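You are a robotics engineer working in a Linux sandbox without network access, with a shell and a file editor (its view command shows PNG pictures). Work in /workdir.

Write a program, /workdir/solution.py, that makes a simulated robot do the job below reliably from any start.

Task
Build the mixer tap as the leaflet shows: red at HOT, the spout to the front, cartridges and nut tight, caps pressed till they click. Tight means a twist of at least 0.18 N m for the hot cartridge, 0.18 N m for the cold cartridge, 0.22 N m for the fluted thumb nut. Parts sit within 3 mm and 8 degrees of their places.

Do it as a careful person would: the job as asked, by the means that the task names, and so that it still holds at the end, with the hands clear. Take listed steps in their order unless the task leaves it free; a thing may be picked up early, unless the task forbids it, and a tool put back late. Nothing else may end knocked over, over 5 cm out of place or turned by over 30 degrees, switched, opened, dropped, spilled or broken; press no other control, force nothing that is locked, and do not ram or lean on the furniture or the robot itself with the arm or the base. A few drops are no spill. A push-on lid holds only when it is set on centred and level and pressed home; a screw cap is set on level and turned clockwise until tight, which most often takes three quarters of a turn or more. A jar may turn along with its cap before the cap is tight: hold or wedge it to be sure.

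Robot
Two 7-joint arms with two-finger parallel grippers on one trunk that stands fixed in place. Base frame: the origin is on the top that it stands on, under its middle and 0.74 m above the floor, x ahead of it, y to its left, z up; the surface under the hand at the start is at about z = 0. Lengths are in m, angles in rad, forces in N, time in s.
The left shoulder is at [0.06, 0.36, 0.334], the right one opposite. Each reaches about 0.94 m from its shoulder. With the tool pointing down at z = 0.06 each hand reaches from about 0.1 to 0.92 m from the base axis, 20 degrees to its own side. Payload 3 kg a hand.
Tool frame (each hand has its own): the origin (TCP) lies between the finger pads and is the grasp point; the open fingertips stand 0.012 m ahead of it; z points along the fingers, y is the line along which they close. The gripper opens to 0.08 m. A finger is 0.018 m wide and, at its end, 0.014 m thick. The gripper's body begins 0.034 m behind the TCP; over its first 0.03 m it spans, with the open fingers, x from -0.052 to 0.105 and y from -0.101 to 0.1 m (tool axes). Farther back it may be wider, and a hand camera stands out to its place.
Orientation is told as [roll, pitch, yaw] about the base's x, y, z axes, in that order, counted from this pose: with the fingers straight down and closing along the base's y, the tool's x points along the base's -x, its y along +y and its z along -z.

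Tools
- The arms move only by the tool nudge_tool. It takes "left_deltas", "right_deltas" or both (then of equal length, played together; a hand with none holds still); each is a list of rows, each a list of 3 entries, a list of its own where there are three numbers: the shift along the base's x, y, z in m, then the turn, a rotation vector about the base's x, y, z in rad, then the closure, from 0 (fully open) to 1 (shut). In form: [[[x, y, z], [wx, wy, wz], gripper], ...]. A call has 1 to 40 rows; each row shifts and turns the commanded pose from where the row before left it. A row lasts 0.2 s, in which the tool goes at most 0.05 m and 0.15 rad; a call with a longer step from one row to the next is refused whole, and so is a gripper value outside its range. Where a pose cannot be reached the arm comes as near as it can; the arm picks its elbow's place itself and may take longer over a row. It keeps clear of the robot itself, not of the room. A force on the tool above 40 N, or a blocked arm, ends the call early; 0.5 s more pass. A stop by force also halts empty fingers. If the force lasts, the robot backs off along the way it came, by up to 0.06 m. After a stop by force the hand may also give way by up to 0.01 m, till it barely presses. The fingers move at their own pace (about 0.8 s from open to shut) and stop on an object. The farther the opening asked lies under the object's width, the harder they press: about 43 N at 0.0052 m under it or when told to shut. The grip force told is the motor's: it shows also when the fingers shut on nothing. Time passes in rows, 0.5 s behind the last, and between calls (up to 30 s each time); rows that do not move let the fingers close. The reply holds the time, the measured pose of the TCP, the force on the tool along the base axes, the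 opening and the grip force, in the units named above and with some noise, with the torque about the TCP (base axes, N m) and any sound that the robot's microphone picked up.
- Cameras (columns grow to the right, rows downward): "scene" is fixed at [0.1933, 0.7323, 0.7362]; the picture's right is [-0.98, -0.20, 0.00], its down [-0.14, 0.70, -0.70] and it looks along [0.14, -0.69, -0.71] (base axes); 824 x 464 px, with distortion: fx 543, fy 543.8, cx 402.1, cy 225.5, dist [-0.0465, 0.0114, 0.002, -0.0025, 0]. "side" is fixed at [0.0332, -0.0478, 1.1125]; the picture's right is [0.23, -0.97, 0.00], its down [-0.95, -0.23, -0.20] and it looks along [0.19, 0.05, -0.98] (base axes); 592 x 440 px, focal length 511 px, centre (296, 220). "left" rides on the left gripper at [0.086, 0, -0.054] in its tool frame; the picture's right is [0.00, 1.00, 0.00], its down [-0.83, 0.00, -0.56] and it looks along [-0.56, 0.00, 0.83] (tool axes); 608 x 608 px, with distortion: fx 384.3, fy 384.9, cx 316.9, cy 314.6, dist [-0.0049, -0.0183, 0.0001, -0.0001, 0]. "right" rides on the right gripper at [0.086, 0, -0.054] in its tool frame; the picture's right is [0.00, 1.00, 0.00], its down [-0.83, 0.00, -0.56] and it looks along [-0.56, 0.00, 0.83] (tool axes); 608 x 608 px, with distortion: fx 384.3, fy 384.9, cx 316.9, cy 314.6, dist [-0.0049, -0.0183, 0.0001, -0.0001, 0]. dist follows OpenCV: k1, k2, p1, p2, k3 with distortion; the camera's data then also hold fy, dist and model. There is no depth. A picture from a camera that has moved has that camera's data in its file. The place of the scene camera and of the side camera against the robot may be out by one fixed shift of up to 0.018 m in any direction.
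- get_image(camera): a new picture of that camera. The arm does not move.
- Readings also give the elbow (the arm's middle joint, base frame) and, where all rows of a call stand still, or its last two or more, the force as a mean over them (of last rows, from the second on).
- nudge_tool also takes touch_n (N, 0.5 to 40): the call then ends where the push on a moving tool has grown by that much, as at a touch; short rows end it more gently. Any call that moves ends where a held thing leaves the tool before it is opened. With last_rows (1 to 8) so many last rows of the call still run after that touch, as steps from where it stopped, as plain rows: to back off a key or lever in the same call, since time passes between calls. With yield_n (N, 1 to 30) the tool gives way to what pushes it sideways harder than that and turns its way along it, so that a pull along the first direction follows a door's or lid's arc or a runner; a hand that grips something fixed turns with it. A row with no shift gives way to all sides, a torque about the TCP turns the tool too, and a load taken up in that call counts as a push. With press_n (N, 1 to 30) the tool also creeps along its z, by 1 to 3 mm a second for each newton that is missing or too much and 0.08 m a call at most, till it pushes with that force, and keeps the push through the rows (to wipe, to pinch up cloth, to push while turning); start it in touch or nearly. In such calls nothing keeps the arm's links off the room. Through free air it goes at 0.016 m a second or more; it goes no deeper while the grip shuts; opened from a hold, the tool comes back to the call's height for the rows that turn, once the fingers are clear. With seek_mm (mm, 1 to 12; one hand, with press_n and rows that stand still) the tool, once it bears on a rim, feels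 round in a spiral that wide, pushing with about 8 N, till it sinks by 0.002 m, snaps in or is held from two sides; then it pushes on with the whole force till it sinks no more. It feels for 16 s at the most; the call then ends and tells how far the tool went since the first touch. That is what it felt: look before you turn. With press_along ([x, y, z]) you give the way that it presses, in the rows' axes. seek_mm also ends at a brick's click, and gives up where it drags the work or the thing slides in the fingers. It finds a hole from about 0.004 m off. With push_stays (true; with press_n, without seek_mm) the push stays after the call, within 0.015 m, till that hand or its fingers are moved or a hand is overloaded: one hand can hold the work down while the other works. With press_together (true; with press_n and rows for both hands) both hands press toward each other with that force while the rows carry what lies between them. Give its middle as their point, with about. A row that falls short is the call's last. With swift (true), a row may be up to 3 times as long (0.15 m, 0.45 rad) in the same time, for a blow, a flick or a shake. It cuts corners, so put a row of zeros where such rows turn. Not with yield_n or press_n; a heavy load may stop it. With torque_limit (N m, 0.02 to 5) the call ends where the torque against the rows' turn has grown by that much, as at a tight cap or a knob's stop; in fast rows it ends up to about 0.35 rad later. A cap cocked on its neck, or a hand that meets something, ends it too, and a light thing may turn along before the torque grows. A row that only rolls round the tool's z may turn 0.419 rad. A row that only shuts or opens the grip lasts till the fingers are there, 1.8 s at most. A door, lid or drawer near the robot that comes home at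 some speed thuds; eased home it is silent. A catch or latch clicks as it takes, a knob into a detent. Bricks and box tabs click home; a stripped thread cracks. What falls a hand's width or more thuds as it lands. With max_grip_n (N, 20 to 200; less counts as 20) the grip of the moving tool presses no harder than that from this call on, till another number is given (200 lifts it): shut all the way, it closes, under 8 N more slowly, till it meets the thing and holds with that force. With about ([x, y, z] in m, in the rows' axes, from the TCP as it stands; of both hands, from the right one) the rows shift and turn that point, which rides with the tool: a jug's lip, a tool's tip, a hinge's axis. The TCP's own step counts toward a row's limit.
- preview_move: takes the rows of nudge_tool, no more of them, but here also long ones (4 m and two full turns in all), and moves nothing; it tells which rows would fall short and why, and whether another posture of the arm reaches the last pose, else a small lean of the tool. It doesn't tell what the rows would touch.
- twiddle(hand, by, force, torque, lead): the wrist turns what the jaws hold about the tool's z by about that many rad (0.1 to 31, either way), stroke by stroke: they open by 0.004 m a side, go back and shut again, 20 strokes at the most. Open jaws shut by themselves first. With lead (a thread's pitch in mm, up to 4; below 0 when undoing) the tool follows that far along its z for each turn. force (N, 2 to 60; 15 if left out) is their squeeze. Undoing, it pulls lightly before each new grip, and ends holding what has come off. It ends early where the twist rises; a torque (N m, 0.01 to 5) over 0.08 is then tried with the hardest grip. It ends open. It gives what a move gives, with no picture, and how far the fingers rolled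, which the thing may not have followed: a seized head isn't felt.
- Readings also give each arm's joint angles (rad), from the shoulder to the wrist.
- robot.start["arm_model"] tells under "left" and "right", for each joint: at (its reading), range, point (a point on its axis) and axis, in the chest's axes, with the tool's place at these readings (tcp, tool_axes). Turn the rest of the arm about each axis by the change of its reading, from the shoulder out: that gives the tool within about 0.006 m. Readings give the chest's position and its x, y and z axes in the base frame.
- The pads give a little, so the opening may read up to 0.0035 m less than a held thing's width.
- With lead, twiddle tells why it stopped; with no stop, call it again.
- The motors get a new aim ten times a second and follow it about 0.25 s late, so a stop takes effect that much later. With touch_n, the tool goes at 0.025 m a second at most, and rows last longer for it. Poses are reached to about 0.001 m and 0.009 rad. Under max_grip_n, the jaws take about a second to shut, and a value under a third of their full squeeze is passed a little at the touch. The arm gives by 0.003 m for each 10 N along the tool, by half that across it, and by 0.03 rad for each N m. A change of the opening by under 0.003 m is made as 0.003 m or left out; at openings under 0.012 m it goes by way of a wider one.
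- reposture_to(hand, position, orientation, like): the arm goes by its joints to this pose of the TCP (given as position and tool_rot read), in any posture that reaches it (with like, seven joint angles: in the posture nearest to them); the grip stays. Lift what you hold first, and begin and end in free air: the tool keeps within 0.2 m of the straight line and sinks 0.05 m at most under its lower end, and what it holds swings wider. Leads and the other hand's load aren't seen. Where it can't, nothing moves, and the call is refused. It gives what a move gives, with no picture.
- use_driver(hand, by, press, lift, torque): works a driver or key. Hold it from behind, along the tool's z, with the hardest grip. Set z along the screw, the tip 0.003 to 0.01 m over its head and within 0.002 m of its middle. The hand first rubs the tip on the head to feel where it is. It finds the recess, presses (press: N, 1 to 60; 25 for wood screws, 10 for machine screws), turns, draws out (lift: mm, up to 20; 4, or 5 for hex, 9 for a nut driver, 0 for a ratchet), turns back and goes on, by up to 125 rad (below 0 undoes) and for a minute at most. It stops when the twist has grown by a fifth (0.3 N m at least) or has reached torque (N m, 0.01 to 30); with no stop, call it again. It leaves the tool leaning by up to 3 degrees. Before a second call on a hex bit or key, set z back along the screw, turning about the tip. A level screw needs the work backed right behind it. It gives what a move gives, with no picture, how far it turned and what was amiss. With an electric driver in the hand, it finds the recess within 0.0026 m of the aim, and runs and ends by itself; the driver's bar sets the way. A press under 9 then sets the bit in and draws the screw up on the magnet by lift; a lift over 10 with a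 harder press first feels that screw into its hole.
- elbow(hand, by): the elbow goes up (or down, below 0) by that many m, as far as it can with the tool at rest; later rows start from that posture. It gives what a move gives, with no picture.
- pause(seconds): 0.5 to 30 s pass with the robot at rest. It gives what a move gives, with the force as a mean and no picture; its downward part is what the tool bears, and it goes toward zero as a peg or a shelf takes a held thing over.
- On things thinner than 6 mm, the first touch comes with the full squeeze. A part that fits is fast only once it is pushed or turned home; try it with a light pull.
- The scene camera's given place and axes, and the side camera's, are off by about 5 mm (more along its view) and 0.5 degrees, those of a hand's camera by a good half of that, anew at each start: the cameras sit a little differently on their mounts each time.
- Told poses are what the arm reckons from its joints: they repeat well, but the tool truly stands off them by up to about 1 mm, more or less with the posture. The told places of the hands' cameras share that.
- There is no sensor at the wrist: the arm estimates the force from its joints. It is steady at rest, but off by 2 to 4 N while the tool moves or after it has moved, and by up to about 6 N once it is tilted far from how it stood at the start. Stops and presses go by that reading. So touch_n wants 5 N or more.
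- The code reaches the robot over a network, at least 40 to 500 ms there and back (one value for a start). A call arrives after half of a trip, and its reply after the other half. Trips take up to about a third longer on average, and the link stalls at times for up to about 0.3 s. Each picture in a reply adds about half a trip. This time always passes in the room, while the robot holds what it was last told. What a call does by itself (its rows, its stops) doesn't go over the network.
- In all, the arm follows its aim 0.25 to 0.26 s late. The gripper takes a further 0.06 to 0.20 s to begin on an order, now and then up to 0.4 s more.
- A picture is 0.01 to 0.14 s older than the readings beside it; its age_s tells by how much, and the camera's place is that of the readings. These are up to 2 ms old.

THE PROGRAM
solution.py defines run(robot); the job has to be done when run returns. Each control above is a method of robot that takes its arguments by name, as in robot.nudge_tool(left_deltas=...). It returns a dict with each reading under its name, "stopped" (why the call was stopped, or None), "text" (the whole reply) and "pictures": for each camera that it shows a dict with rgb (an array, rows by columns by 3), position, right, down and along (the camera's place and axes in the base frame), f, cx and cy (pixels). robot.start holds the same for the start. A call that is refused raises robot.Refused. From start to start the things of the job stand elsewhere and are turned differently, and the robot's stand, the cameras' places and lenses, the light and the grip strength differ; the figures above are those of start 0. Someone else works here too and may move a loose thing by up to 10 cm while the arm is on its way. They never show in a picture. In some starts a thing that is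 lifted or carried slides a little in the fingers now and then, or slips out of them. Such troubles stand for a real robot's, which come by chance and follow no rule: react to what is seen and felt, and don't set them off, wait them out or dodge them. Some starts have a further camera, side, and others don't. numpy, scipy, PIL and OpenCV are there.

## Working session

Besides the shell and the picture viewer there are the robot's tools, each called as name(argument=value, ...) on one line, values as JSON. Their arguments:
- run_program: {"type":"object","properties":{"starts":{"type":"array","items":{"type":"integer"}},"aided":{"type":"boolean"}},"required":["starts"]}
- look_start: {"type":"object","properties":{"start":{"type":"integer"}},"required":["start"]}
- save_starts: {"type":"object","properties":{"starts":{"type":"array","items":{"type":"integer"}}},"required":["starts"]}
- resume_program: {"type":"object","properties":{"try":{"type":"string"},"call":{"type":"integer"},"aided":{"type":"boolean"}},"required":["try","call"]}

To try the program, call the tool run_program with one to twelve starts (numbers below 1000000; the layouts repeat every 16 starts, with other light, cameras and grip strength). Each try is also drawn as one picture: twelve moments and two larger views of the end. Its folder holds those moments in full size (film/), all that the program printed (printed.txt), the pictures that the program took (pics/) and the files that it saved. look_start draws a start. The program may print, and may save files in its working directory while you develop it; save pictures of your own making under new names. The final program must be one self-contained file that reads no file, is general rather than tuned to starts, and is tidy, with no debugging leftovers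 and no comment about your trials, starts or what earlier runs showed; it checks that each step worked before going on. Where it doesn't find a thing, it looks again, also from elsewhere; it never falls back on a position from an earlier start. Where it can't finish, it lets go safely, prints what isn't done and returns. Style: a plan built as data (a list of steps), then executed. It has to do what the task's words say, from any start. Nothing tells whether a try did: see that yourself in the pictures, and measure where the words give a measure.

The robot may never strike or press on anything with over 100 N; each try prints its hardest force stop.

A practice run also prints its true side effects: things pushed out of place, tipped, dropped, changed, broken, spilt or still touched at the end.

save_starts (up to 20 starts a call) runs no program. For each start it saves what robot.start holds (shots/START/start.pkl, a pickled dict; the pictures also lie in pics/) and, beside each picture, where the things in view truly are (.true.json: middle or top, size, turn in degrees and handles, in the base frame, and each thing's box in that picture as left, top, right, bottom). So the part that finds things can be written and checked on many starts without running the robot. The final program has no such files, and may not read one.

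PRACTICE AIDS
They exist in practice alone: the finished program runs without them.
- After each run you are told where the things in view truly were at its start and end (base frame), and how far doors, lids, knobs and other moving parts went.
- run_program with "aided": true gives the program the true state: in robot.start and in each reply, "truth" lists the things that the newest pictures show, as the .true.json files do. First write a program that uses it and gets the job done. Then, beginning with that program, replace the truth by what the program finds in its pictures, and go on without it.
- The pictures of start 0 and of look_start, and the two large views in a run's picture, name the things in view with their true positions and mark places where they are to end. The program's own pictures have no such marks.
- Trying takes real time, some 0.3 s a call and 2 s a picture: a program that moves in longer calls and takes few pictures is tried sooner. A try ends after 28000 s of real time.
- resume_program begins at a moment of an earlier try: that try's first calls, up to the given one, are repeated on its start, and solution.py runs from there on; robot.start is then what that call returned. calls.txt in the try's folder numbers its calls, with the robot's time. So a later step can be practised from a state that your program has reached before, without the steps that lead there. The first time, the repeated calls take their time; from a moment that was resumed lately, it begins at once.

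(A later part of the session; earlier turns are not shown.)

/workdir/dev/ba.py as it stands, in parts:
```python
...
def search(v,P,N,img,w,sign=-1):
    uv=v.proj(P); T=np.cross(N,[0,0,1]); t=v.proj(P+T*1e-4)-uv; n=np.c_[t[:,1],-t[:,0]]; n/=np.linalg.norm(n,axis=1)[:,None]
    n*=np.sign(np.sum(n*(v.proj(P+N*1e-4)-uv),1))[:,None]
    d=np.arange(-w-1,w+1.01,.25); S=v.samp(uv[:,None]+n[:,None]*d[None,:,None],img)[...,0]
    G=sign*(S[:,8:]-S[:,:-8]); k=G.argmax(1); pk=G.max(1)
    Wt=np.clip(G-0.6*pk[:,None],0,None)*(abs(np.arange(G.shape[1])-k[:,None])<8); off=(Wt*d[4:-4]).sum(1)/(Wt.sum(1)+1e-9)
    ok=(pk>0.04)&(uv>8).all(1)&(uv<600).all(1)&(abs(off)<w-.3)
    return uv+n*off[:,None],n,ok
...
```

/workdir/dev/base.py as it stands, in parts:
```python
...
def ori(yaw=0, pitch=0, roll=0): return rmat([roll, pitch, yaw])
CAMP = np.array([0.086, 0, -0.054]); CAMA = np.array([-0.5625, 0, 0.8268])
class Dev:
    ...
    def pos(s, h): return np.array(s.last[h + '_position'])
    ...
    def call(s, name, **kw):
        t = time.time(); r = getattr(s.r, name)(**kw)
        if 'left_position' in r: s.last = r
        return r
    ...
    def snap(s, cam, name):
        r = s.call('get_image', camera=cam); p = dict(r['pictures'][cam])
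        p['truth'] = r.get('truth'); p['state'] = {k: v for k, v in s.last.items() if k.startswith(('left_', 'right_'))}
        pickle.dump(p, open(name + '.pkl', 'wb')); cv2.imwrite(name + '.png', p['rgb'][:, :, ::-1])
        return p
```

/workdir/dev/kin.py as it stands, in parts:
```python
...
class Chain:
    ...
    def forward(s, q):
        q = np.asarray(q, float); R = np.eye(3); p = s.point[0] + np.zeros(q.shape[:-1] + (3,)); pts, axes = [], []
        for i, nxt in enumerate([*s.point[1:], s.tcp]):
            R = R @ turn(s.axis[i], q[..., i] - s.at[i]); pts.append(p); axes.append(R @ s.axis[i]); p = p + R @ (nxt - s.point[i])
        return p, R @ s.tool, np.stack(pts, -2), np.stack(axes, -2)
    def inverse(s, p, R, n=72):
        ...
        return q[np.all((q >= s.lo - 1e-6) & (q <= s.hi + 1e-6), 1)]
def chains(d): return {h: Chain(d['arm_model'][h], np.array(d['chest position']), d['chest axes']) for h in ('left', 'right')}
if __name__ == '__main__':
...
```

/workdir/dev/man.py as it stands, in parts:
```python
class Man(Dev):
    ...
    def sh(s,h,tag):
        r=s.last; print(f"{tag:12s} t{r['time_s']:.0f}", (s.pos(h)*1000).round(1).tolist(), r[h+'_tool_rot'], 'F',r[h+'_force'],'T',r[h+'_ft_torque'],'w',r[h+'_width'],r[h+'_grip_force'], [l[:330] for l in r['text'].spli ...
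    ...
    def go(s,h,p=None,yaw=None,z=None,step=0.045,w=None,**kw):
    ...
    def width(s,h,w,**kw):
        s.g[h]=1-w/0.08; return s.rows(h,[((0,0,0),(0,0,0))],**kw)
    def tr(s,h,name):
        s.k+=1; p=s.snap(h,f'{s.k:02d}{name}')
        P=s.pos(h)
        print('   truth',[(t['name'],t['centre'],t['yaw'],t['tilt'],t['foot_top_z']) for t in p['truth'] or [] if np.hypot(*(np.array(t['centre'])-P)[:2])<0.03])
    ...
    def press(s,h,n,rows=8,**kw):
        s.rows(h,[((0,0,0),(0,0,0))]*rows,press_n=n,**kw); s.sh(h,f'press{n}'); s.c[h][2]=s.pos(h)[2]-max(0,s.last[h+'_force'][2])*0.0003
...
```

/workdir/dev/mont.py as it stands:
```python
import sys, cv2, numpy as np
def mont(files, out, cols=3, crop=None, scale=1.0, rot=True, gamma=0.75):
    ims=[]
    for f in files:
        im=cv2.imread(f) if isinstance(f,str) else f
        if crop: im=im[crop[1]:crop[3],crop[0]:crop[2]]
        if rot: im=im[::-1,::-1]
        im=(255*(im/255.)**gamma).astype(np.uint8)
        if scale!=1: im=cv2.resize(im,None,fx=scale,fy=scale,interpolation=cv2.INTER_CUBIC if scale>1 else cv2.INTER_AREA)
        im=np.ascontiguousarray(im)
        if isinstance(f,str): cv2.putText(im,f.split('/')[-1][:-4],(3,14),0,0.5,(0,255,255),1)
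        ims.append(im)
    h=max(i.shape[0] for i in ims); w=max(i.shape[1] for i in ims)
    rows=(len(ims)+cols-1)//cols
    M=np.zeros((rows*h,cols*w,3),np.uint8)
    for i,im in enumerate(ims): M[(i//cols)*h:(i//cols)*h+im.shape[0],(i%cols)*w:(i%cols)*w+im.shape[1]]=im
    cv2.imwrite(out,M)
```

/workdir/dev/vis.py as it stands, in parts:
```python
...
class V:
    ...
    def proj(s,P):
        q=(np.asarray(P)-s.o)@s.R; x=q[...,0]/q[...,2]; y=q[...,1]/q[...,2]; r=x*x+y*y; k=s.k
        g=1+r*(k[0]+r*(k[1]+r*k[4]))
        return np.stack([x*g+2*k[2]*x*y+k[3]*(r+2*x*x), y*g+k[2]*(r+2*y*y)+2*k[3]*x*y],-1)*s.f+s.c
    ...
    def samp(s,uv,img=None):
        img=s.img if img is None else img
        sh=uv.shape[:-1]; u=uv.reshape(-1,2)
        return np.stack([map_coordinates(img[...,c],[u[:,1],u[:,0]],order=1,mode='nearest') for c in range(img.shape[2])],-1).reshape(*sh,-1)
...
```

View /workdir/tmp/a.png

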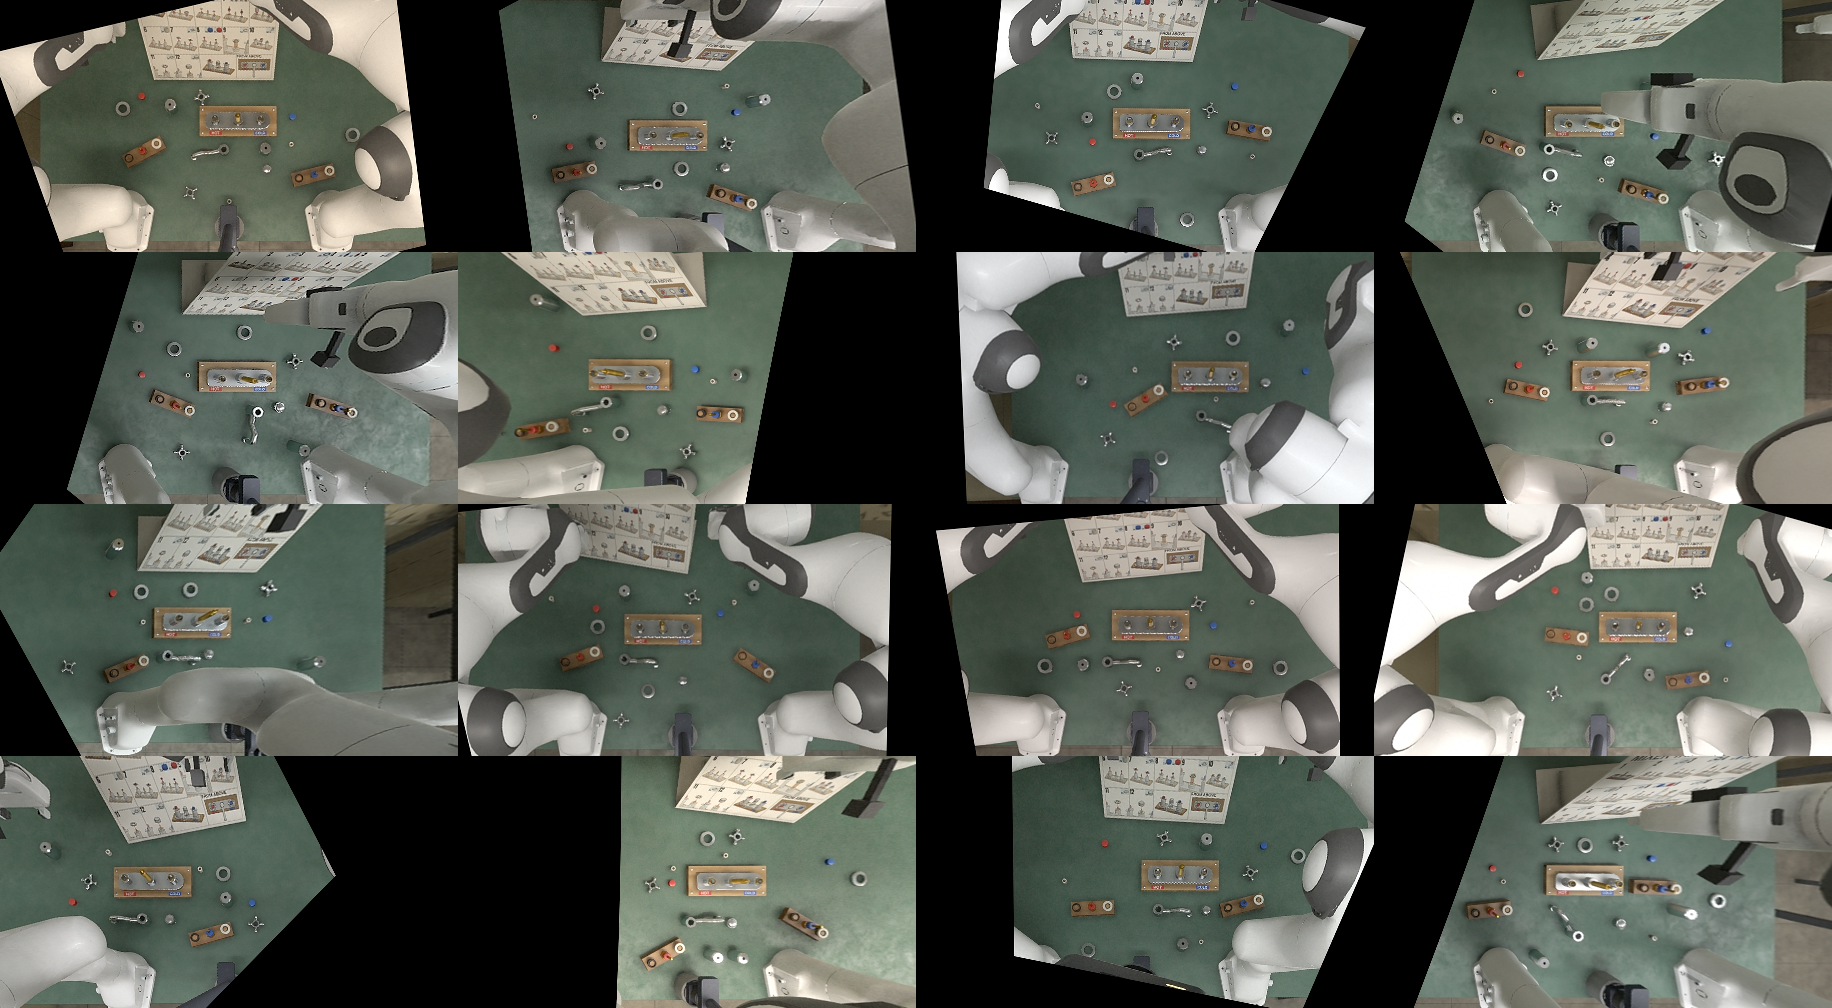

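```bash
cd /workdir; cat > dev/e6.py <<'EOF'
def run(robot):
    d = Man(robot); C = chains(robot.start); np.set_printoptions(precision=2, suppress=True)
    def best(h,p,yaw,like=None):
        c=C[h]; Q=c.inverse(np.array(p),ori(yaw),144); m=np.minimum(Q-c.lo,c.hi-Q).min(1); e=c.forward(Q)[2][:,3]
        return Q[np.argmax(np.minimum(m,.1)*3+e[:,2]-0.05*abs(Q[:,2])-(0 if like is None else .1*np.linalg.norm(Q-like,axis=1)))]
    def rp(h,p,yaw,like=None):
        q=best(h,p,yaw,like); t=d.last['time_s']
        try: d.call('reposture_to',hand=h,position=[float(x) for x in p],orientation=[0,0,float(yaw)],like=q.tolist())
        except robot.Refused as e: print('REFUSED',p,yaw,q,e); return False
        d.c[h]=np.array(p,float); d.y[h]=yaw
        print('rp',np.round(p,3),round(yaw,2),'dt %.1f'%(d.last['time_s']-t),'err',(d.pos(h)-p)*1000,d.last[h+'_tool_rot'],q,'dq',np.array(d.last[h+'_joint angles'])-q,d.last['text'].split('\n')[0][:0], [l[:200] for l in d.last['text'].split('\n') if not l.startswith(('left_','right_','chest','time_s','left joints','right joints'))]); return True
    def pv(h,rows,tag):
        r=robot.preview_move(**{h+'_deltas':[[[float(x) for x in a],[0,0,float(b)],0] for a,b in rows]}); print('  pv',tag,r['text'][:330])
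    d.go('right',[0.45,-0.45,0.35])
    h='left'; S=np.array([.06,.36,0])
    rp(h,[0.4,0.36,0.2],0); rp(h,[0.4,0.36,0.19],0); rp(h,[0.4,0.36,0.189],0); rp(h,[0.4,0.36,0.19],.5)
    for az in (0,1.0):
        u=np.array([np.cos(az),np.sin(az),0])
        for rel in (np.pi,np.pi-.4,np.pi-.8,np.pi/2,0):
            yaw=(az+rel+np.pi)%(2*np.pi)-np.pi
            if rp(h,S+u*.23+[0,0,.13],yaw):
                pv(h,[(-u*.03,0)]+[(-u*.01,0)]*9,f'in az{az} rel{rel:.1f} z.13')
                pv(h,[(-u*.03+[0,0,-.115],0)]+[(-u*.01,0)]*9,f'z.015')
    rp(h,[0.35,0.5,0.25],0)
    h='right'
    rp(h,[0.35,0.0,0.2],0)
    for yaw in (0,1.57,3.1):
        if rp(h,[0.3,0.0,0.13],yaw):
            pv(h,[((-.1,0,0),0)]+[((-.01,0,0),0)]*14,f'pole yaw{yaw} z.13')
            pv(h,[((-.1,0,-.116),0)]+[((-.01,0,0),0)]*14,f'pole yaw{yaw} z.014')
    for i,(t,y,pt) in enumerate((([0.03,0,0.08],3.14,0.0),([0.03,0,0.08],2.2,-0.3),([0.06,0.36,0.1],2.3,-0.4))):
        R=ori(y,pt); p=np.array(t)-R@CAMA*0.33-R@CAMP
        try:
            d.call('reposture_to',hand=h,position=p.tolist(),orientation=[0,pt,y]); d.snap(h,f'0{i}pole'); d.sh(h,'look')
        except robot.Refused as e: print('REFUSED',e)
EOF
(cat dev/base.py dev/man.py; sed '/^if __name__/,$d' dev/kin.py; cat dev/e6.py) > solution.py
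```

```text
(no output)
```

run_program(starts=[0], aided=true)

```text
start 0: the program ran to its end; ended at 82 s after 51 calls; force stops 0; side effects: none; picture: runs/007_start0/film.png
truly, at the start (base frame, m): wide flange middle [0.416, 0.374, 0.005], turned -162.0 degrees; seal ring middle [0.239, 0.346, 0.027], turned -62.0 degrees; bell shroud middle [0.419, 0.202, 0.022], turned -146.0 degrees; spindle bush middle [0.091, 0.0, 0.006], turned 59.0 degrees; cross handle middle [0.122, 0.138, 0.007], turned 32.0 degrees; slip ring middle [0.289, 0.251, 0.027], turned -62.0 degrees; wide flange middle [0.325, -0.433, 0.005], turned 21.0 degrees; seal ring middle [0.17, -0.241, 0.027], turned -76.0 degrees; bell shroud middle [0.27, -0.125, 0.022], turned -177.0 degrees; spindle bush middle [0.291, -0.217, 0.006], turned -59.0 degrees; cross handle middle [0.456, 0.099, 0.007], turned -169.0 degrees; slip ring middle [0.196, -0.346, 0.027], turned -76.0 degrees; swivel spout middle [0.258, 0.068, 0.023], turned -168.0 degrees; hot cartridge middle [0.264, 0.299, 0.034], turned -62.0 degrees; index cap middle [0.46, 0.308, 0.006], turned -88.0 degrees; cold cartridge middle [0.183, -0.293, 0.034], turned -76.0 degrees
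truly, at the end (base frame, m): wide flange middle [0.416, 0.374, 0.005], turned -162.0 degrees; seal ring middle [0.239, 0.346, 0.027], turned -62.0 degrees; bell shroud middle [0.419, 0.202, 0.022], turned -146.0 degrees; spindle bush middle [0.091, 0.0, 0.006], turned 59.0 degrees; cross handle middle [0.122, 0.138, 0.007], turned 32.0 degrees; slip ring middle [0.289, 0.251, 0.027], turned -62.0 degrees; wide flange middle [0.325, -0.433, 0.005], turned 21.0 degrees; seal ring middle [0.17, -0.241, 0.027], turned -76.0 degrees; bell shroud middle [0.27, -0.125, 0.022], turned -177.0 degrees; spindle bush middle [0.291, -0.217, 0.006], turned -59.0 degrees; cross handle middle [0.456, 0.099, 0.007], turned -169.0 degrees; slip ring middle [0.196, -0.346, 0.027], turned -76.0 degrees; swivel spout middle [0.258, 0.068, 0.023], turned -168.0 degrees; hot cartridge middle [0.264, 0.299, 0.034], turned -62.0 degrees; index cap middle [0.46, 0.308, 0.006], turned -88.0 degrees; cold cartridge middle [0.183, -0.293, 0.034], turned -76.0 degrees
and would fall short: row 1, 2, 3, 4, 5, 6, 7, 8, 9, 10 (row 1: joint 3 at its end (1 is at the shoulder); short by 0.023 m and 0.0 rad; no clear posture reaches the last pose from here)
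rp [0.35 0.5  0.25] 0 dt 4.8 err [0.1 0.  0.2] [0.0, 0.0, 0.002] [-0.44 -0.61 -0.01  2.88 -0.01  0.87 -0.45] dq [-0.01  0.    0.01  0.    0.01 -0.   -0.  ]  []
rp [0.35 0.   0.2 ] 0 dt 2.9 err [ 0.6 -0.4  0.3] [0.0, -0.003, 0.002] [ 0.57 -0.05  0.32  2.5   0.02  0.68  0.88] dq [-0.02 -0.    0.02  0.   -0.   -0.   -0.  ]  []
rp [0.3  0.   0.13] 0 dt 1.4 err [ 0.3 -0.5 -0.4] [-0.002, -0.003, 0.002] [ 0.84  0.06  0.14  2.62 -0.02  0.46  1.  ] dq [ 0.   -0.   -0.01  0.   -0.01 -0.    0.  ]  []
  pv pole yaw0 z.13 right hand would fall short: row 11, 12, 13, 14, 15 (row 11: the arm would meet the robot's body; short by 0.006 m and 0.0 rad; no clear posture reaches the last pose from here; it does with the tool turned by [0.0, 0.524, 0.0] rad about the base axes)
  pv pole yaw0 z.014 right hand would fall short: row 8, 9, 10, 11, 12, 13, 14, 15 (row 8: the arm would meet the robot's body; short by 0.012 m and 0.0 rad; no clear posture reaches the last pose from here)
rp [0.3  0.   0.13] 1.57 dt 3.5 err [ 0.6 -0.7  0. ] [-0.002, -0.003, 1.567] [ 1.18  0.06 -0.2   2.63  0.03  0.46 -0.61] dq [ 0.01 -0.   -0.01  0.    0.   -0.01 -0.  ]  []
  pv pole yaw1.57 z.13 right hand would fall short: row 12, 13, 14, 15 (row 12: the arm would meet the robot's body; short by 0.013 m and 0.0 rad; no clear posture reaches the last pose from here)
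  pv pole yaw1.57 z.014 right hand would fall short: row 7, 8, 9, 10, 11, 12, 13, 14, 15 (row 7: the arm would meet the robot's body; short by 0.005 m and 0.0 rad; no clear posture reaches the last pose from here)
rp [0.3  0.   0.13] 3.1 dt 3.3 err [ 0.2 -0.4 -0.4] [0.0, 0.004, 3.102] [ 1.09  0.06 -0.1   2.63  0.01  0.46 -2.13] dq [-0.01  0.    0.01  0.   -0.01 -0.    0.  ]  []
  pv pole yaw3.1 z.13 every row is in reach
  pv pole yaw3.1 z.014 right hand would fall short: row 13, 14, 15 (row 13: the arm would meet the robot's body; short by 0.009 m and 0.0 rad; no clear posture reaches the last pose from here; it does with the tool turned by [0.017, 0.524, 0.0] rad about the base axes)
look         t79 [129.6, 0.3, 299.2] [-0.003, -0.002, 3.14] F [-2.5, 0.5, 0.6] T [0.06, -0.29, 0.18] w 0.0801 0.1 
REFUSED it found no way there; nothing moved
look         t82 [178.0, 228.1, 262.3] [0.005, -0.4, 2.3] F [-1.9, 1.0, -2.9] T [0.08, -0.3, 0.11] w 0.0801 0.1
```

```bash
cd /workdir; r=$(ls -d runs/* | tail -1); cat $r/printed.txt | sed 's/(1 is at the shoulder)//g; s/  */ /g' | cut -c1-260 | head -34; python3 -c "
import sys,glob; sys.path.insert(0,'dev')
from mont import mont
mont(sorted(glob.glob('$r/[0-9]*.png')),'tmp/a.png',3)
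"
```

```text
rp [0.4 0.36 0.2 ] 0 dt 1.6 err [-0.1 0.5 -0.1] [0.0, -0.004, 0.0] [-0.01 -0.41 0.01 2.88 0.01 0.67 -0. ] dq [-0. -0. 0. 0. 0. -0. -0.] []
rp [0.4 0.36 0.19] 0 dt 0.9 err [0.4 0.4 0.3] [0.0, 0.0, 0.0] [-0.01 -0.38 0.01 2.89 0.01 0.63 -0. ] dq [-0. 0. -0. -0. 0. -0. -0.] []
rp [0.4 0.36 0.19] 0 dt 0.9 err [0.4 0.3 0. ] [0.0, 0.0, -0.002] [-0.01 -0.38 0.01 2.89 0.01 0.63 -0. ] dq [-0. 0. -0. -0. 0. -0. -0.] []
rp [0.4 0.36 0.19] 0.5 dt 1.6 err [ 0.1 0.2 -0.4] [0.0, -0.002, 0.501] [ 0.03 -0.38 -0.04 2.89 -0.02 0.63 0.52] dq [-0.01 0. 0.01 -0. 0.01 -0. -0. ] []
rp [0.29 0.36 0.13] -3.14 dt 4.7 err [-0. -0.6 0.4] [-0.004, 0.0, 3.138] [ 1.57 -0.17 -1.44 2.73 2.76 -0.46 0.48] dq [ 0.02 -0.02 0.01 0.01 -0.06 -0.01 0.07] []
 pv in az0 rel3.1 z.13 left hand would fall short: row 3, 6, 7, 8, 9, 10 (row 3: the arm would meet the robot's body; short by 0.009 m and 0.0 rad; no clear posture reaches the last pose from here)
 pv z.015 left hand would fall short: row 1, 2, 3, 4, 5, 6, 7, 8, 9, 10 (row 1: joint 1 at its end ; short by 0.033 m and 0.0 rad; no clear posture reaches the last pose from here)
rp [0.29 0.36 0.13] 2.74 dt 1.8 err [ 0.2 -0.6 0.2] [-0.003, 0.002, 2.738] [ 1.57 -0.17 -1.44 2.73 2.76 -0.46 0.08] dq [ 0.01 -0.03 0.02 0.01 -0.07 -0.01 0.09] []
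 pv in az0 rel2.7 z.13 left hand would fall short: row 3, 6, 7, 8, 9, 10 (row 3: the arm would meet the robot's body; short by 0.009 m and 0.0 rad; no clear posture reaches the last pose from here)
 pv z.015 left hand would fall short: row 1, 2, 3, 4, 5, 6, 7, 8, 9, 10 (row 1: joint 1 at its end ; short by 0.033 m and 0.0 rad; no clear posture reaches the last pose from here)
rp [0.29 0.36 0.13] 2.34 dt 1.8 err [-0.1 -0.3 0.1] [-0.002, -0.002, 2.337] [ 1.57 -0.17 -1.44 2.73 2.76 -0.46 -0.33] dq [ 0.02 -0.03 0.01 0.01 -0.07 -0.01 0.08] []
 pv in az0 rel2.3 z.13 left hand would fall short: row 3, 6, 7, 8, 9, 10 (row 3: the arm would meet the robot's body; short by 0.009 m and 0.0 rad; no clear posture reaches the last pose from here)
 pv z.015 left hand would fall short: row 1, 2, 3, 4, 5, 6, 7, 8, 9, 10 (row 1: joint 1 at its end ; short by 0.033 m and 0.0 rad; no clear posture reaches the last pose from here)
rp [0.29 0.36 0.13] 1.57 dt 8.6 err [-0.5 -0.1 0.1] [0.002, 0.002, 1.574] [-1.57 -0.17 1.44 2.73 -2.76 -0.46 -2.05] dq [-0.01 -0. 0.01 0. 0.01 -0. -0. ] []
 pv in az0 rel1.6 z.13 left hand would fall short: row 4, 5, 6, 7, 8, 9, 10 (row 4: the arm would meet the robot's body; short by 0.01 m and 0.0 rad; no clear posture reaches the last pose from here)
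 pv z.015 left hand would fall short: row 1, 2, 3, 4, 5, 6, 7, 8, 9, 10 (row 1: joint 1 at its end ; short by 0.033 m and 0.0 rad; no clear posture reaches the last pose from here)
rp [0.29 0.36 0.13] 0.0 dt 8.7 err [ 0.1 -0.4 0.5] [0.0, 0.0, 0.0] [ 1.57 -0.17 -1.44 2.73 2.75 -0.46 -2.65] dq [ 0. -0.01 0. 0. -0.01 -0. 0.02] []
 pv in az0 rel0.0 z.13 left hand would fall short: row 2, 3, 4, 5, 6, 7, 8, 9, 10 (row 2: the arm would meet the robot's body; short by 0.009 m and 0.0 rad; no clear posture reaches the last pose from here)
 pv z.015 left hand would fall short: row 1, 2, 3, 4, 5, 6, 7, 8, 9, 10 (row 1: the arm would meet the robot's body; short by 0.045 m and 0.0 rad; no clear posture reaches the last pose from here)
rp [0.18 0.55 0.13] -2.14 dt 5.5 err [ 0.13 -0.14 0.1 ] [-0.002, -0.002, -2.14] [ 0.57 -0.17 -1.44 2.73 2.76 -0.46 0.48] dq [ 0.01 -0.02 0. 0. -0.04 -0.01 0.05] []
 pv in az1.0 rel3.1 z.13 left hand would fall short: row 3, 6, 7, 8, 9, 10 (row 3: the arm would meet the robot's body; short by 0.009 m and 0.0 rad; no clear posture reaches the last pose from here)
 pv z.015 left hand would fall short: row 1, 2, 3, 4, 5, 6, 7, 8, 9, 10 (row 1: joint 3 at its end ; short by 0.024 m and 0.0 rad; no clear posture reaches the last pose from here)
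rp [0.18 0.55 0.13] -2.54 dt 1.8 err [0.13 0.16 0. ] [-0.003, 0.0, -2.543] [ 0.57 -0.17 -1.44 2.73 2.76 -0.46 0.08] dq [ 0.01 -0.02 0.01 0.01 -0.05 -0.01 0.07] []
 pv in az1.0 rel2.7 z.13 left hand would fall short: row 3, 6, 9, 10 (row 3: the arm would meet the robot's body; short by 0.009 m and 0.0 rad; no clear posture reaches the last pose from here)
 pv z.015 left hand would fall short: row 1, 2, 3, 4, 5, 6, 7, 8, 9, 10 (row 1: joint 3 at its end ; short by 0.024 m and 0.0 rad; no clear posture reaches the last pose from here)
rp [0.18 0.55 0.13] -2.94 dt 1.8 err [ 0.43 -0.04 -0.2 ] [-0.004, 0.0, -2.945] [ 0.57 -0.17 -1.45 2.73 2.76 -0.46 -0.33] dq [ 0.01 -0.03 0.02 0.01 -0.07 -0.01 0.09] []
 pv in az1.0 rel2.3 z.13 left hand would fall short: row 3, 6, 7, 8, 9, 10 (row 3: the arm would meet the robot's body; short by 0.009 m and 0.0 rad; no clear posture reaches the last pose from here)
 pv z.015 left hand would fall short: row 1, 2, 3, 4, 5, 6, 7, 8, 9, 10 (row 1: joint 3 at its end ; short by 0.024 m and 0.0 rad; no clear posture reaches the last pose from here)
rp [0.18 0.55 0.13] 2.57 dt 9.0 err [-0.07 0.06 -0.2 ] [-0.002, 0.003, 2.569] [-2.57 -0.17 1.44 2.73 -2.76 -0.46 -2.05] dq [ 0. -0.01 -0.01 0.01 0.03 -0. -0.04] []
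 pv in az1.0 rel1.6 z.13 left hand would fall short: row 4, 5, 6, 7, 8, 9, 10 (row 4: the arm would meet the robot's body; short by 0.01 m and 0.0 rad; no clear posture reaches the last pose from here)
 pv z.015 left hand would fall short: row 1, 2, 3, 4, 5, 6, 7, 8, 9, 10 (row 1: the arm would meet the robot's body; short by 0.085 m and 0.0 rad; no clear posture reaches the last pose from here)
rp [0.18 0.55 0.13] 1.0 dt 8.6 err [ 0.03 0.36 -0.2 ] [-0.002, 0.002, 1.003] [ 0.58 -0.17 -1.44 2.73 2.75 -0.46 -2.65] dq [ 0.02 -0.06 0.01 0.02 -0.12 -0.02 0.15] []
 pv in az1.0 rel0.0 z.13 left hand would fall short: row 2, 3, 4, 5, 6, 7, 8, 9, 10 (row 2: the arm would meet the robot's body; short by 0.01 m and 0.0 rad; no clear posture reaches the last pose from here)
 pv z.015 left hand would fall short: row 1, 2, 3, 4, 5, 6, 7, 8, 9, 10 (row 1: joint 3 at its end ; short by 0.023 m and 0.0 rad; no clear posture reaches the last pose from here)
```

View /workdir/tmp/a.png

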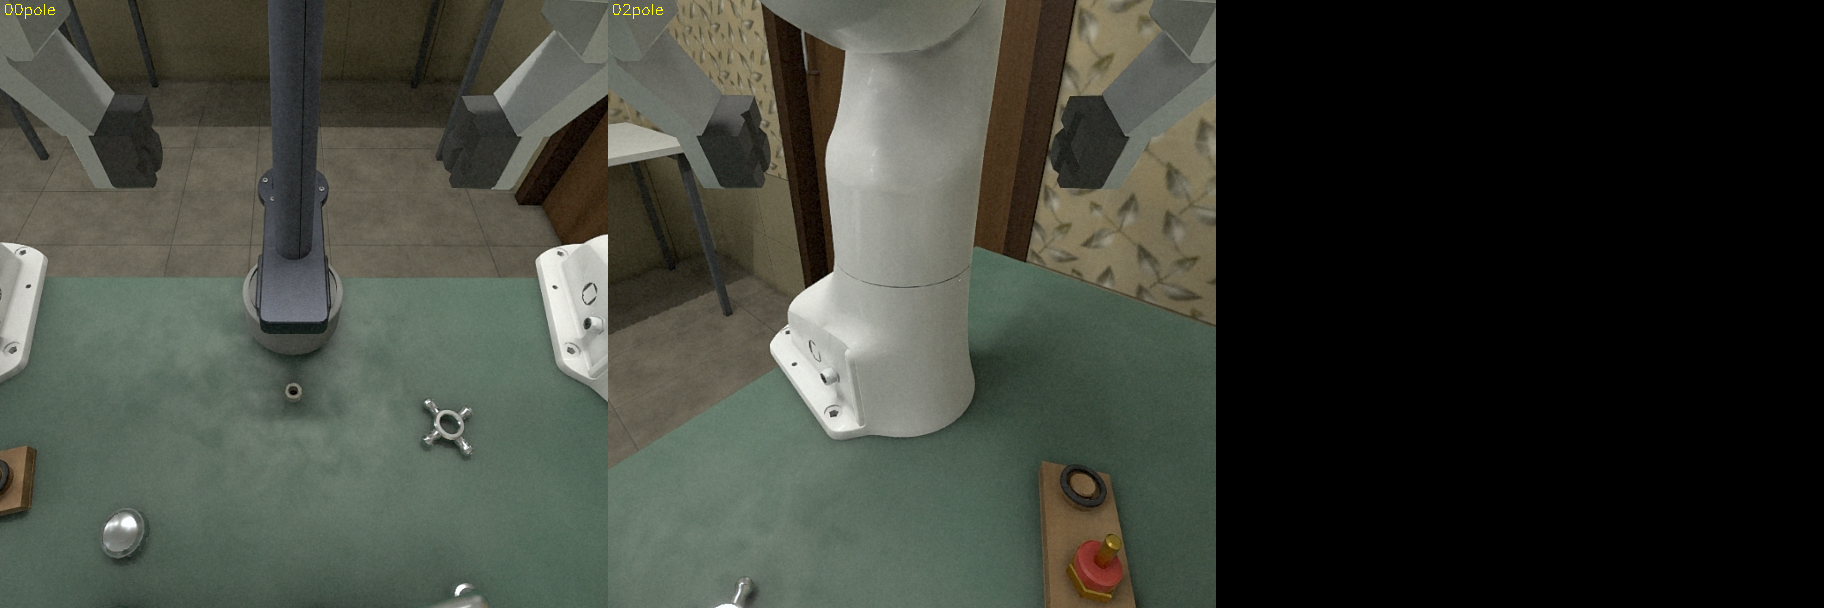

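```bash
cd /workdir; cat > dev/e7.py <<'EOF'
import re
def run(robot):
    d = Man(robot); C = chains(robot.start); np.set_printoptions(precision=2, suppress=True)
    def rp(h,p,yaw,pitch,like):
        c=C[h]; Q=c.inverse(np.array(p),ori(yaw,pitch),144); q=Q[np.argmin(np.linalg.norm((Q-like)[:,:6],axis=1))]
        try: d.call('reposture_to',hand=h,position=[float(x) for x in p],orientation=[0,float(pitch),float(yaw)],like=q.tolist())
        except robot.Refused as e: print('REFUSED',p,yaw,q,e); return False
        print('rp',np.round(p,3),round(yaw,2),pitch,np.array(d.last[h+'_joint angles'])); return True
    def pv(h,rows,tag):
        r=robot.preview_move(**{h+'_deltas':[[[float(x) for x in a],[float(x) for x in b],0] for a,b in rows]}); t=r['text']
        m=re.search(r'row ([\d, ]+) \(row \d+: ([^;]*); short by ([\d.]+)',t); print('  pv',tag,(m.group(1).replace(' ',''),m.group(2)[:24],m.group(3)) if m else 'ok')
    d.go('right',[0.45,-0.45,0.35]); Z=np.zeros(3)
    h='left'; S=np.array([.06,.36,0])
    for az in (0,0.9):
        u=np.array([np.cos(az),np.sin(az),0]); t=np.array([-u[1],u[0],0])
        rp(h,S+u*.33+[0,0,.14],az,0.3,[-az,0,0,2.8,0,.8,0])
        for th in (0.35,0.5,0.65,0.8):
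          for z in (0.016,0.037,0.09):
            pv(h,[(Z,t*(th-.3)),(-u*.13+[0,0,z-.14],Z)]+[(-u*.01,Z)]*9,f'az{az} tilt{th} z{z} r=.2-.01*(n-2)')
    az=0.9
    for z0 in (0.11,):
      for sg in (1,-1):
        if rp(h,S+u*.27+[0,0,z0],az-np.pi,0,[-az,0.3,0,2.6,2.7*sg,-.4,0]):
          for z in (0.016,0.037,0.06,0.08):
            pv(h,[([0,0,z-z0],Z),(-u*.07,Z)]+[(-u*.01,Z)]*9,f'flip z{z}')
    rp(h,[0.38,0.55,0.25],0,0,[-.5,0,0,2.8,0,.8,0])
    h='right'; rp(h,[0.35,0.1,0.14],0.9,0,[.9,0,0,2.2,0,.8,0])
    for az in (-0.3,-0.9):
      u=np.array([np.cos(az),np.sin(az),0])
      for rel in (np.pi,np.pi/2,0):
        for z in (0.016,0.1):
            pv(h,[(S+u*.22+[0,0,z]-[0.35,0.1,0.14],[0,0,az+rel-0.9])]+[(-u*.01,Z)]*11,f'far az{az} rel{rel:.1f} z{z} r=.22-.01*(n-1)')
EOF
(cat dev/base.py dev/man.py; sed '/^if __name__/,$d' dev/kin.py; cat dev/e7.py) > solution.py
```

```text
(no output)
```

run_program(starts=[0])

```text
start 0: the program ran to its end; ended at 37 s after 51 calls; force stops 0; side effects: none; picture: runs/008_start0/film.png
truly, at the start (base frame, m): wide flange middle [0.416, 0.374, 0.005], turned -162.0 degrees; seal ring middle [0.239, 0.346, 0.027], turned -62.0 degrees; bell shroud middle [0.419, 0.202, 0.022], turned -146.0 degrees; spindle bush middle [0.091, 0.0, 0.006], turned 59.0 degrees; cross handle middle [0.122, 0.138, 0.007], turned 32.0 degrees; slip ring middle [0.289, 0.251, 0.027], turned -62.0 degrees; wide flange middle [0.325, -0.433, 0.005], turned 21.0 degrees; seal ring middle [0.17, -0.241, 0.027], turned -76.0 degrees; bell shroud middle [0.27, -0.125, 0.022], turned -177.0 degrees; spindle bush middle [0.291, -0.217, 0.006], turned -59.0 degrees; cross handle middle [0.456, 0.099, 0.007],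 turned -169.0 degrees; slip ring middle [0.196, -0.346, 0.027], turned -76.0 degrees; swivel spout middle [0.258, 0.068, 0.023], turned -168.0 degrees; hot cartridge middle [0.264, 0.299, 0.034], turned -62.0 degrees; index cap middle [0.46, 0.308, 0.006], turned -88.0 degrees; cold cartridge middle [0.183, -0.293, 0.034], turned -76.0 degrees
truly, at the end (base frame, m): wide flange middle [0.416, 0.374, 0.005], turned -162.0 degrees; seal ring middle [0.239, 0.346, 0.027], turned -62.0 degrees; bell shroud middle [0.419, 0.202, 0.022], turned -146.0 degrees; spindle bush middle [0.091, 0.0, 0.006], turned 59.0 degrees; cross handle middle [0.122, 0.138, 0.007], turned 32.0 degrees; slip ring middle [0.289, 0.251, 0.027], turned -62.0 degrees; wide flange middle [0.325, -0.433, 0.005], turned 21.0 degrees; seal ring middle [0.17, -0.241, 0.027], turned -76.0 degrees; bell shroud middle [0.27, -0.125, 0.022], turned -177.0 degrees; spindle bush middle [0.291, -0.217, 0.006], turned -59.0 degrees; cross handle middle [0.456, 0.099, 0.007], turned -169.0 degrees; slip ring middle [0.196, -0.346, 0.027], turned -76.0 degrees; swivel spout middle [0.258, 0.068, 0.023], turned -168.0 degrees; hot cartridge middle [0.264, 0.299, 0.034], turned -62.0 degrees; index cap middle [0.46, 0.308, 0.006], turned -88.0 degrees; cold cartridge middle [0.183, -0.293, 0.034], turned -76.0 degrees

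  pv az0.9 tilt0.65 z0.037 r=.2-.01*(n-2) ('8,9,10,11', 'joint 4 at its end (1 is', '0.003')
  pv az0.9 tilt0.65 z0.09 r=.2-.01*(n-2) ('11', 'the arm would meet the r', '0.005')
  pv az0.9 tilt0.8 z0.016 r=.2-.01*(n-2) ('10,11', 'the arm would meet the r', '0.006')
  pv az0.9 tilt0.8 z0.037 r=.2-.01*(n-2) ('10,11', 'the arm would meet the r', '0.006')
  pv az0.9 tilt0.8 z0.09 r=.2-.01*(n-2) ok
rp [0.23 0.57 0.11] -2.24 0 [-1.58  0.19  0.78  2.6   2.82 -0.43  0.38]
  pv flip z0.016 ('8,9,10,11', 'the arm would meet the r', '0.007')
  pv flip z0.037 ('8,9,10,11', 'the arm would meet the r', '0.007')
  pv flip z0.06 ('8,9,10,11', 'the arm would meet the r', '0.007')
  pv flip z0.08 ('6,7,8,9,10,11', 'the arm would meet the r', '0.006')
rp [0.23 0.57 0.11] -2.24 0 [-0.24  0.18 -0.75  2.6  -2.84 -0.42 -0.36]
  pv flip z0.016 ('8,9,10,11', 'the arm would meet the r', '0.007')
  pv flip z0.037 ('8,9,10,11', 'the arm would meet the r', '0.007')
  pv flip z0.06 ('8,9,10,11', 'the arm would meet the r', '0.007')
  pv flip z0.08 ('6,7,8,9,10,11', 'the arm would meet the r', '0.007')
rp [0.38 0.55 0.25] 0 0 [-0.52 -0.42 -0.02  2.74 -0.02  0.82 -0.52]
rp [0.35 0.1  0.14] 0.9 0 [ 0.96  0.28  0.05  2.25 -0.03  0.61  0.13]
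  pv far az-0.3 rel3.1 z0.016 r=.22-.01*(n-1) ('8,9,10,11,12', 'the arm would meet the r', '0.005')
  pv far az-0.3 rel3.1 z0.1 r=.22-.01*(n-1) ('7,8,9,10,11,12', 'the arm would meet the o', '0.01')
  pv far az-0.3 rel1.6 z0.016 r=.22-.01*(n-1) ('3,4,5,6,7,8,9,10,11,12', 'the arm would meet the r', '0.006')
  pv far az-0.3 rel1.6 z0.1 r=.22-.01*(n-1) ('3,4,5,6,7,8,9,10,11,12', 'the arm would meet the r', '0.009')
  pv far az-0.3 rel0.0 z0.016 r=.22-.01*(n-1) ('3,4,5,6,7,8,9,10,11,12', 'the arm would meet the r', '0.011')
  pv far az-0.3 rel0.0 z0.1 r=.22-.01*(n-1) ('4,5,6,7,8,9,10,11,12', 'the arm would meet the r', '0.009')
  pv far az-0.9 rel3.1 z0.016 r=.22-.01*(n-1) ('8,9,10,11,12', 'the arm would meet the o', '0.006')
  pv far az-0.9 rel3.1 z0.1 r=.22-.01*(n-1) ('5,6,7,8,9,10,11,12', 'the arm would meet the o', '0.009')
  pv far az-0.9 rel1.6 z0.016 r=.22-.01*(n-1) ('3,4,5,6,7,8,9,10,11,12', 'the arm would meet the r', '0.009')
  pv far az-0.9 rel1.6 z0.1 r=.22-.01*(n-1) ('3,4,5,6,7,8,9,10,11,12', 'the arm would meet the r', '0.005')
  pv far az-0.9 rel0.0 z0.016 r=.22-.01*(n-1) ('2,3,4,5,6,7,8,9,10,11,12', 'the arm would meet the r', '0.004')
  pv far az-0.9 rel0.0 z0.1 r=.22-.01*(n-1) ('4,5,6,7,8,9,10,11,12', 'the arm would meet the r', '0.01')
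```

```bash
cd /workdir; r=$(ls -d runs/* | tail -1); cat $r/printed.txt | head -27
```

```text
rp [0.39 0.36 0.14] 0 0.3 [-0.01 -0.11  0.01  2.74  0.    0.81 -0.  ]
  pv az0 tilt0.35 z0.016 r=.2-.01*(n-2) ('3,4,5,6,7,8,9,10,11', 'the arm would meet the r', '0.004')
  pv az0 tilt0.35 z0.037 r=.2-.01*(n-2) ('5,6,7,8,9,10,11', 'the arm would meet the r', '0.011')
  pv az0 tilt0.35 z0.09 r=.2-.01*(n-2) ('4,5,6,7,8,9,10,11', 'joint 4 at its end (1 is', '0.01')
  pv az0 tilt0.5 z0.016 r=.2-.01*(n-2) ('6,7,8,9,10,11', 'joint 4 at its end (1 is', '0.009')
  pv az0 tilt0.5 z0.037 r=.2-.01*(n-2) ('5,6,7,8,9,10,11', 'joint 4 at its end (1 is', '0.008')
  pv az0 tilt0.5 z0.09 r=.2-.01*(n-2) ('7,8,9,10,11', 'the arm would meet the r', '0.009')
  pv az0 tilt0.65 z0.016 r=.2-.01*(n-2) ('8,9,10,11', 'the arm would meet the r', '0.009')
  pv az0 tilt0.65 z0.037 r=.2-.01*(n-2) ('8,9,10,11', 'the arm would meet the r', '0.009')
  pv az0 tilt0.65 z0.09 r=.2-.01*(n-2) ('10,11', 'the arm would meet the r', '0.006')
  pv az0 tilt0.8 z0.016 r=.2-.01*(n-2) ('9,10,11', 'the arm would meet the r', '0.004')
  pv az0 tilt0.8 z0.037 r=.2-.01*(n-2) ('9,10,11', 'the arm would meet the r', '0.004')
  pv az0 tilt0.8 z0.09 r=.2-.01*(n-2) ('11', 'joint 4 at its end (1 is', '0.012')
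rp [0.27 0.62 0.14] 0.9 0.3 [-0.91 -0.11  0.01  2.74  0.    0.81 -0.  ]
  pv az0.9 tilt0.35 z0.016 r=.2-.01*(n-2) ('5,6,7,8,9,10,11', 'the arm would meet the r', '0.004')
  pv az0.9 tilt0.35 z0.037 r=.2-.01*(n-2) ('5,6,7,8,9,10,11', 'the arm would meet the r', '0.004')
  pv az0.9 tilt0.35 z0.09 r=.2-.01*(n-2) ('4,5,6,7,8,9,10,11', 'joint 4 at its end (1 is', '0.005')
  pv az0.9 tilt0.5 z0.016 r=.2-.01*(n-2) ('6,7,8,9,10,11', 'joint 4 at its end (1 is', '0.009')
  pv az0.9 tilt0.5 z0.037 r=.2-.01*(n-2) ('7,8,9,10,11', 'the arm would meet the r', '0.008')
  pv az0.9 tilt0.5 z0.09 r=.2-.01*(n-2) ('8,9,10,11', 'joint 4 at its end (1 is', '0.006')
  pv az0.9 tilt0.65 z0.016 r=.2-.01*(n-2) ('9,10,11', 'the arm would meet the r', '0.012')
  pv az0.9 tilt0.65 z0.037 r=.2-.01*(n-2) ('8,9,10,11', 'joint 4 at its end (1 is', '0.003')
  pv az0.9 tilt0.65 z0.09 r=.2-.01*(n-2) ('11', 'the arm would meet the r', '0.005')
  pv az0.9 tilt0.8 z0.016 r=.2-.01*(n-2) ('10,11', 'the arm would meet the r', '0.006')
  pv az0.9 tilt0.8 z0.037 r=.2-.01*(n-2) ('10,11', 'the arm would meet the r', '0.006')
  pv az0.9 tilt0.8 z0.09 r=.2-.01*(n-2) ok
rp [0.23 0.57 0.11] -2.24 0 [-1.58  0.19  0.78  2.6   2.82 -0.43  0.38]
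```

```bash
cd /workdir; cat > dev/man2.py <<'EOF'
from scipy.optimize import minimize
def grads(v):
    if not hasattr(v,'gx'):
        v.gx=cv2.Sobel(v.img,cv2.CV_32F,1,0,ksize=3)/8; v.gy=cv2.Sobel(v.img,cv2.CV_32F,0,1,ksize=3)/8
def score(v,c,r,z,n=48):
    grads(v); a=np.linspace(0,2*np.pi,n,endpoint=False); c=np.asarray(c)
    P=np.stack(np.broadcast_arrays(c[...,:1]+r*np.cos(a),c[...,1:2]+r*np.sin(a),z+0*a),-1); uv=v.proj(P)
    t=np.roll(uv,-1,-2)-np.roll(uv,1,-2); t/=np.linalg.norm(t,axis=-1,keepdims=True)+1e-9
    g=v.samp(uv,v.gx)*t[...,1:]-v.samp(uv,v.gy)*t[...,:1]
    return np.sqrt(np.linalg.norm(g,axis=-1)).mean(-1)
MOD=dict(flange=[(15.6,9.7),(24.6,9.2)],seal=[(15.2,26.5),(11.6,27.6)],cart=[(4,61.4),(12,36.2)],bell=[(4.8,43),(19.2,40),(16,43)],bush=[(4.4,12),(7.5,12)],handle=[(8,13),(13.6,12),(12,14)],cap=[(11,10)],slip=[(9.4,28.4),(17,28.8)],spout=[(9.4,30.6),(18,30.6),(10.6,32)],nut=[(17,9.5),(14,14)])
CORR=dict(left=np.array([-1.244,-1.747,3.551,-2.392,6.157,-3.183])*1e-3,right=np.array([4.606,1.12,-3.514,-2.454,.294,-2.829])*1e-3)
def locate(v,kind,c,rng=0.005):
    c=np.array(c,float)
    for st,n in ((rng/10,10),(0.0001,5)):
        g=np.arange(-n,n+1)*st; G=c+np.stack(np.meshgrid(g,g),-1).reshape(-1,2)
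        S=sum(score(v,G,r*1e-3,z*1e-3) for r,z in MOD[kind]); c=G[S.argmax()]
    return c
class Man2(Man):
    def __init__(s,robot,C):
        super().__init__(robot); s.C=C; s.th={h:0 for h in s.g}
    def rp(s,h,p,yaw,pitch=0):
        c=s.C[h]; Q=c.inverse(np.array(p,float),ori(yaw,pitch),288); q=Q[np.argmin(abs(Q[:,2])+abs(Q[:,4])*.5)]
        s.call('reposture_to',hand=h,position=[float(x) for x in p],orientation=[0,float(pitch),float(yaw)],like=q.tolist()); s.c[h]=np.array(p,float); s.y[h]=yaw; s.th[h]=pitch
        if s.last['stopped']: s.sh(h,'RP STOP')
    def pick(s,h,name,xy,z,yaw,wo,wc=0,pitch=0,off=(0,0),**kw):
        s.width(h,wo); s.rp(h,[*xy,0.16],yaw,pitch); s.go(h,z=z+0.055); s.k+=1; v=V(s.snap(h,f'{s.k:02d}{name}_pre'),CORR[h]); c=locate(v,name,xy); print('located',c*1000)
        s.go(h,c+off); s.go(h,z=z,step=0.004,touch_n=6); s.sh(h,name+' down')
        s.width(h,wc,**kw); s.sh(h,'grip'); s.tr(h,name+'_grip'); s.go(h,z=z+0.03,step=0.01); s.sh(h,'lift'); s.go(h,z=0.16)
    def put(s,h,name,xy,z0,z1,yaw):
        s.rp(h,[*xy,0.16],yaw,s.th[h]); s.go(h,z=z0,step=0.025); s.tr(h,name+'_hover'); s.go(h,z=z1,step=0.002,touch_n=6); s.sh(h,'touch'); s.tr(h,name+'_in')
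    def leave(s,h,name,w):
        s.width(h,w); s.go(h,z=max(.16,s.c[h][2]+0.05),step=0.02); s.sh(h,'left'); s.tr(h,name+'_done')
CH=None
EOF
python3 - <<'EOF'
import pickle
d=pickle.load(open('/workdir/shots/0/start.pkl','rb'))
open('/workdir/dev/st0.py','w').write('ST0='+repr({k:d[k] for k in ('arm_model','chest position','chest axes')})+'\n')
EOF
cat > dev/mk.sh <<'EOF'
#!/bin/bash
cd /workdir; (cat dev/base.py dev/man.py dev/vis.py dev/st0.py; sed '/^if __name__/,$d' dev/kin.py; cat dev/man2.py dev/$1) > solution.py; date
EOF
chmod +x dev/mk.sh
cat > dev/e8.py <<'EOF'
def run(robot):
    d = Man2(robot,chains(ST0)); h='right'; H=np.array([0.36874,0.04916])
    d.rp('left',[0.3,0.68,0.35],0.9)
    d.pick(h,'seal',[0.239,0.346],0.035,1.0,0.045,0.0285)
    d.put(h,'seal',H,0.068,0.052,0.8); d.leave(h,'seal',0.04)
    d.pick(h,'cart',[0.264,0.299],0.040,0.49,0.045)
    d.put(h,'cart',H,0.092,0.06,0.8)
    d.press(h,6)
    r=d.call('twiddle',hand=h,by=6.3,force=20,torque=0.25,lead=1.5); d.sh(h,'twiddle'); print(r['text']); d.tr(h,'cart_tw')
EOF
dev/mk.sh e8.py
```

```text
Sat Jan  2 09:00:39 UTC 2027
```

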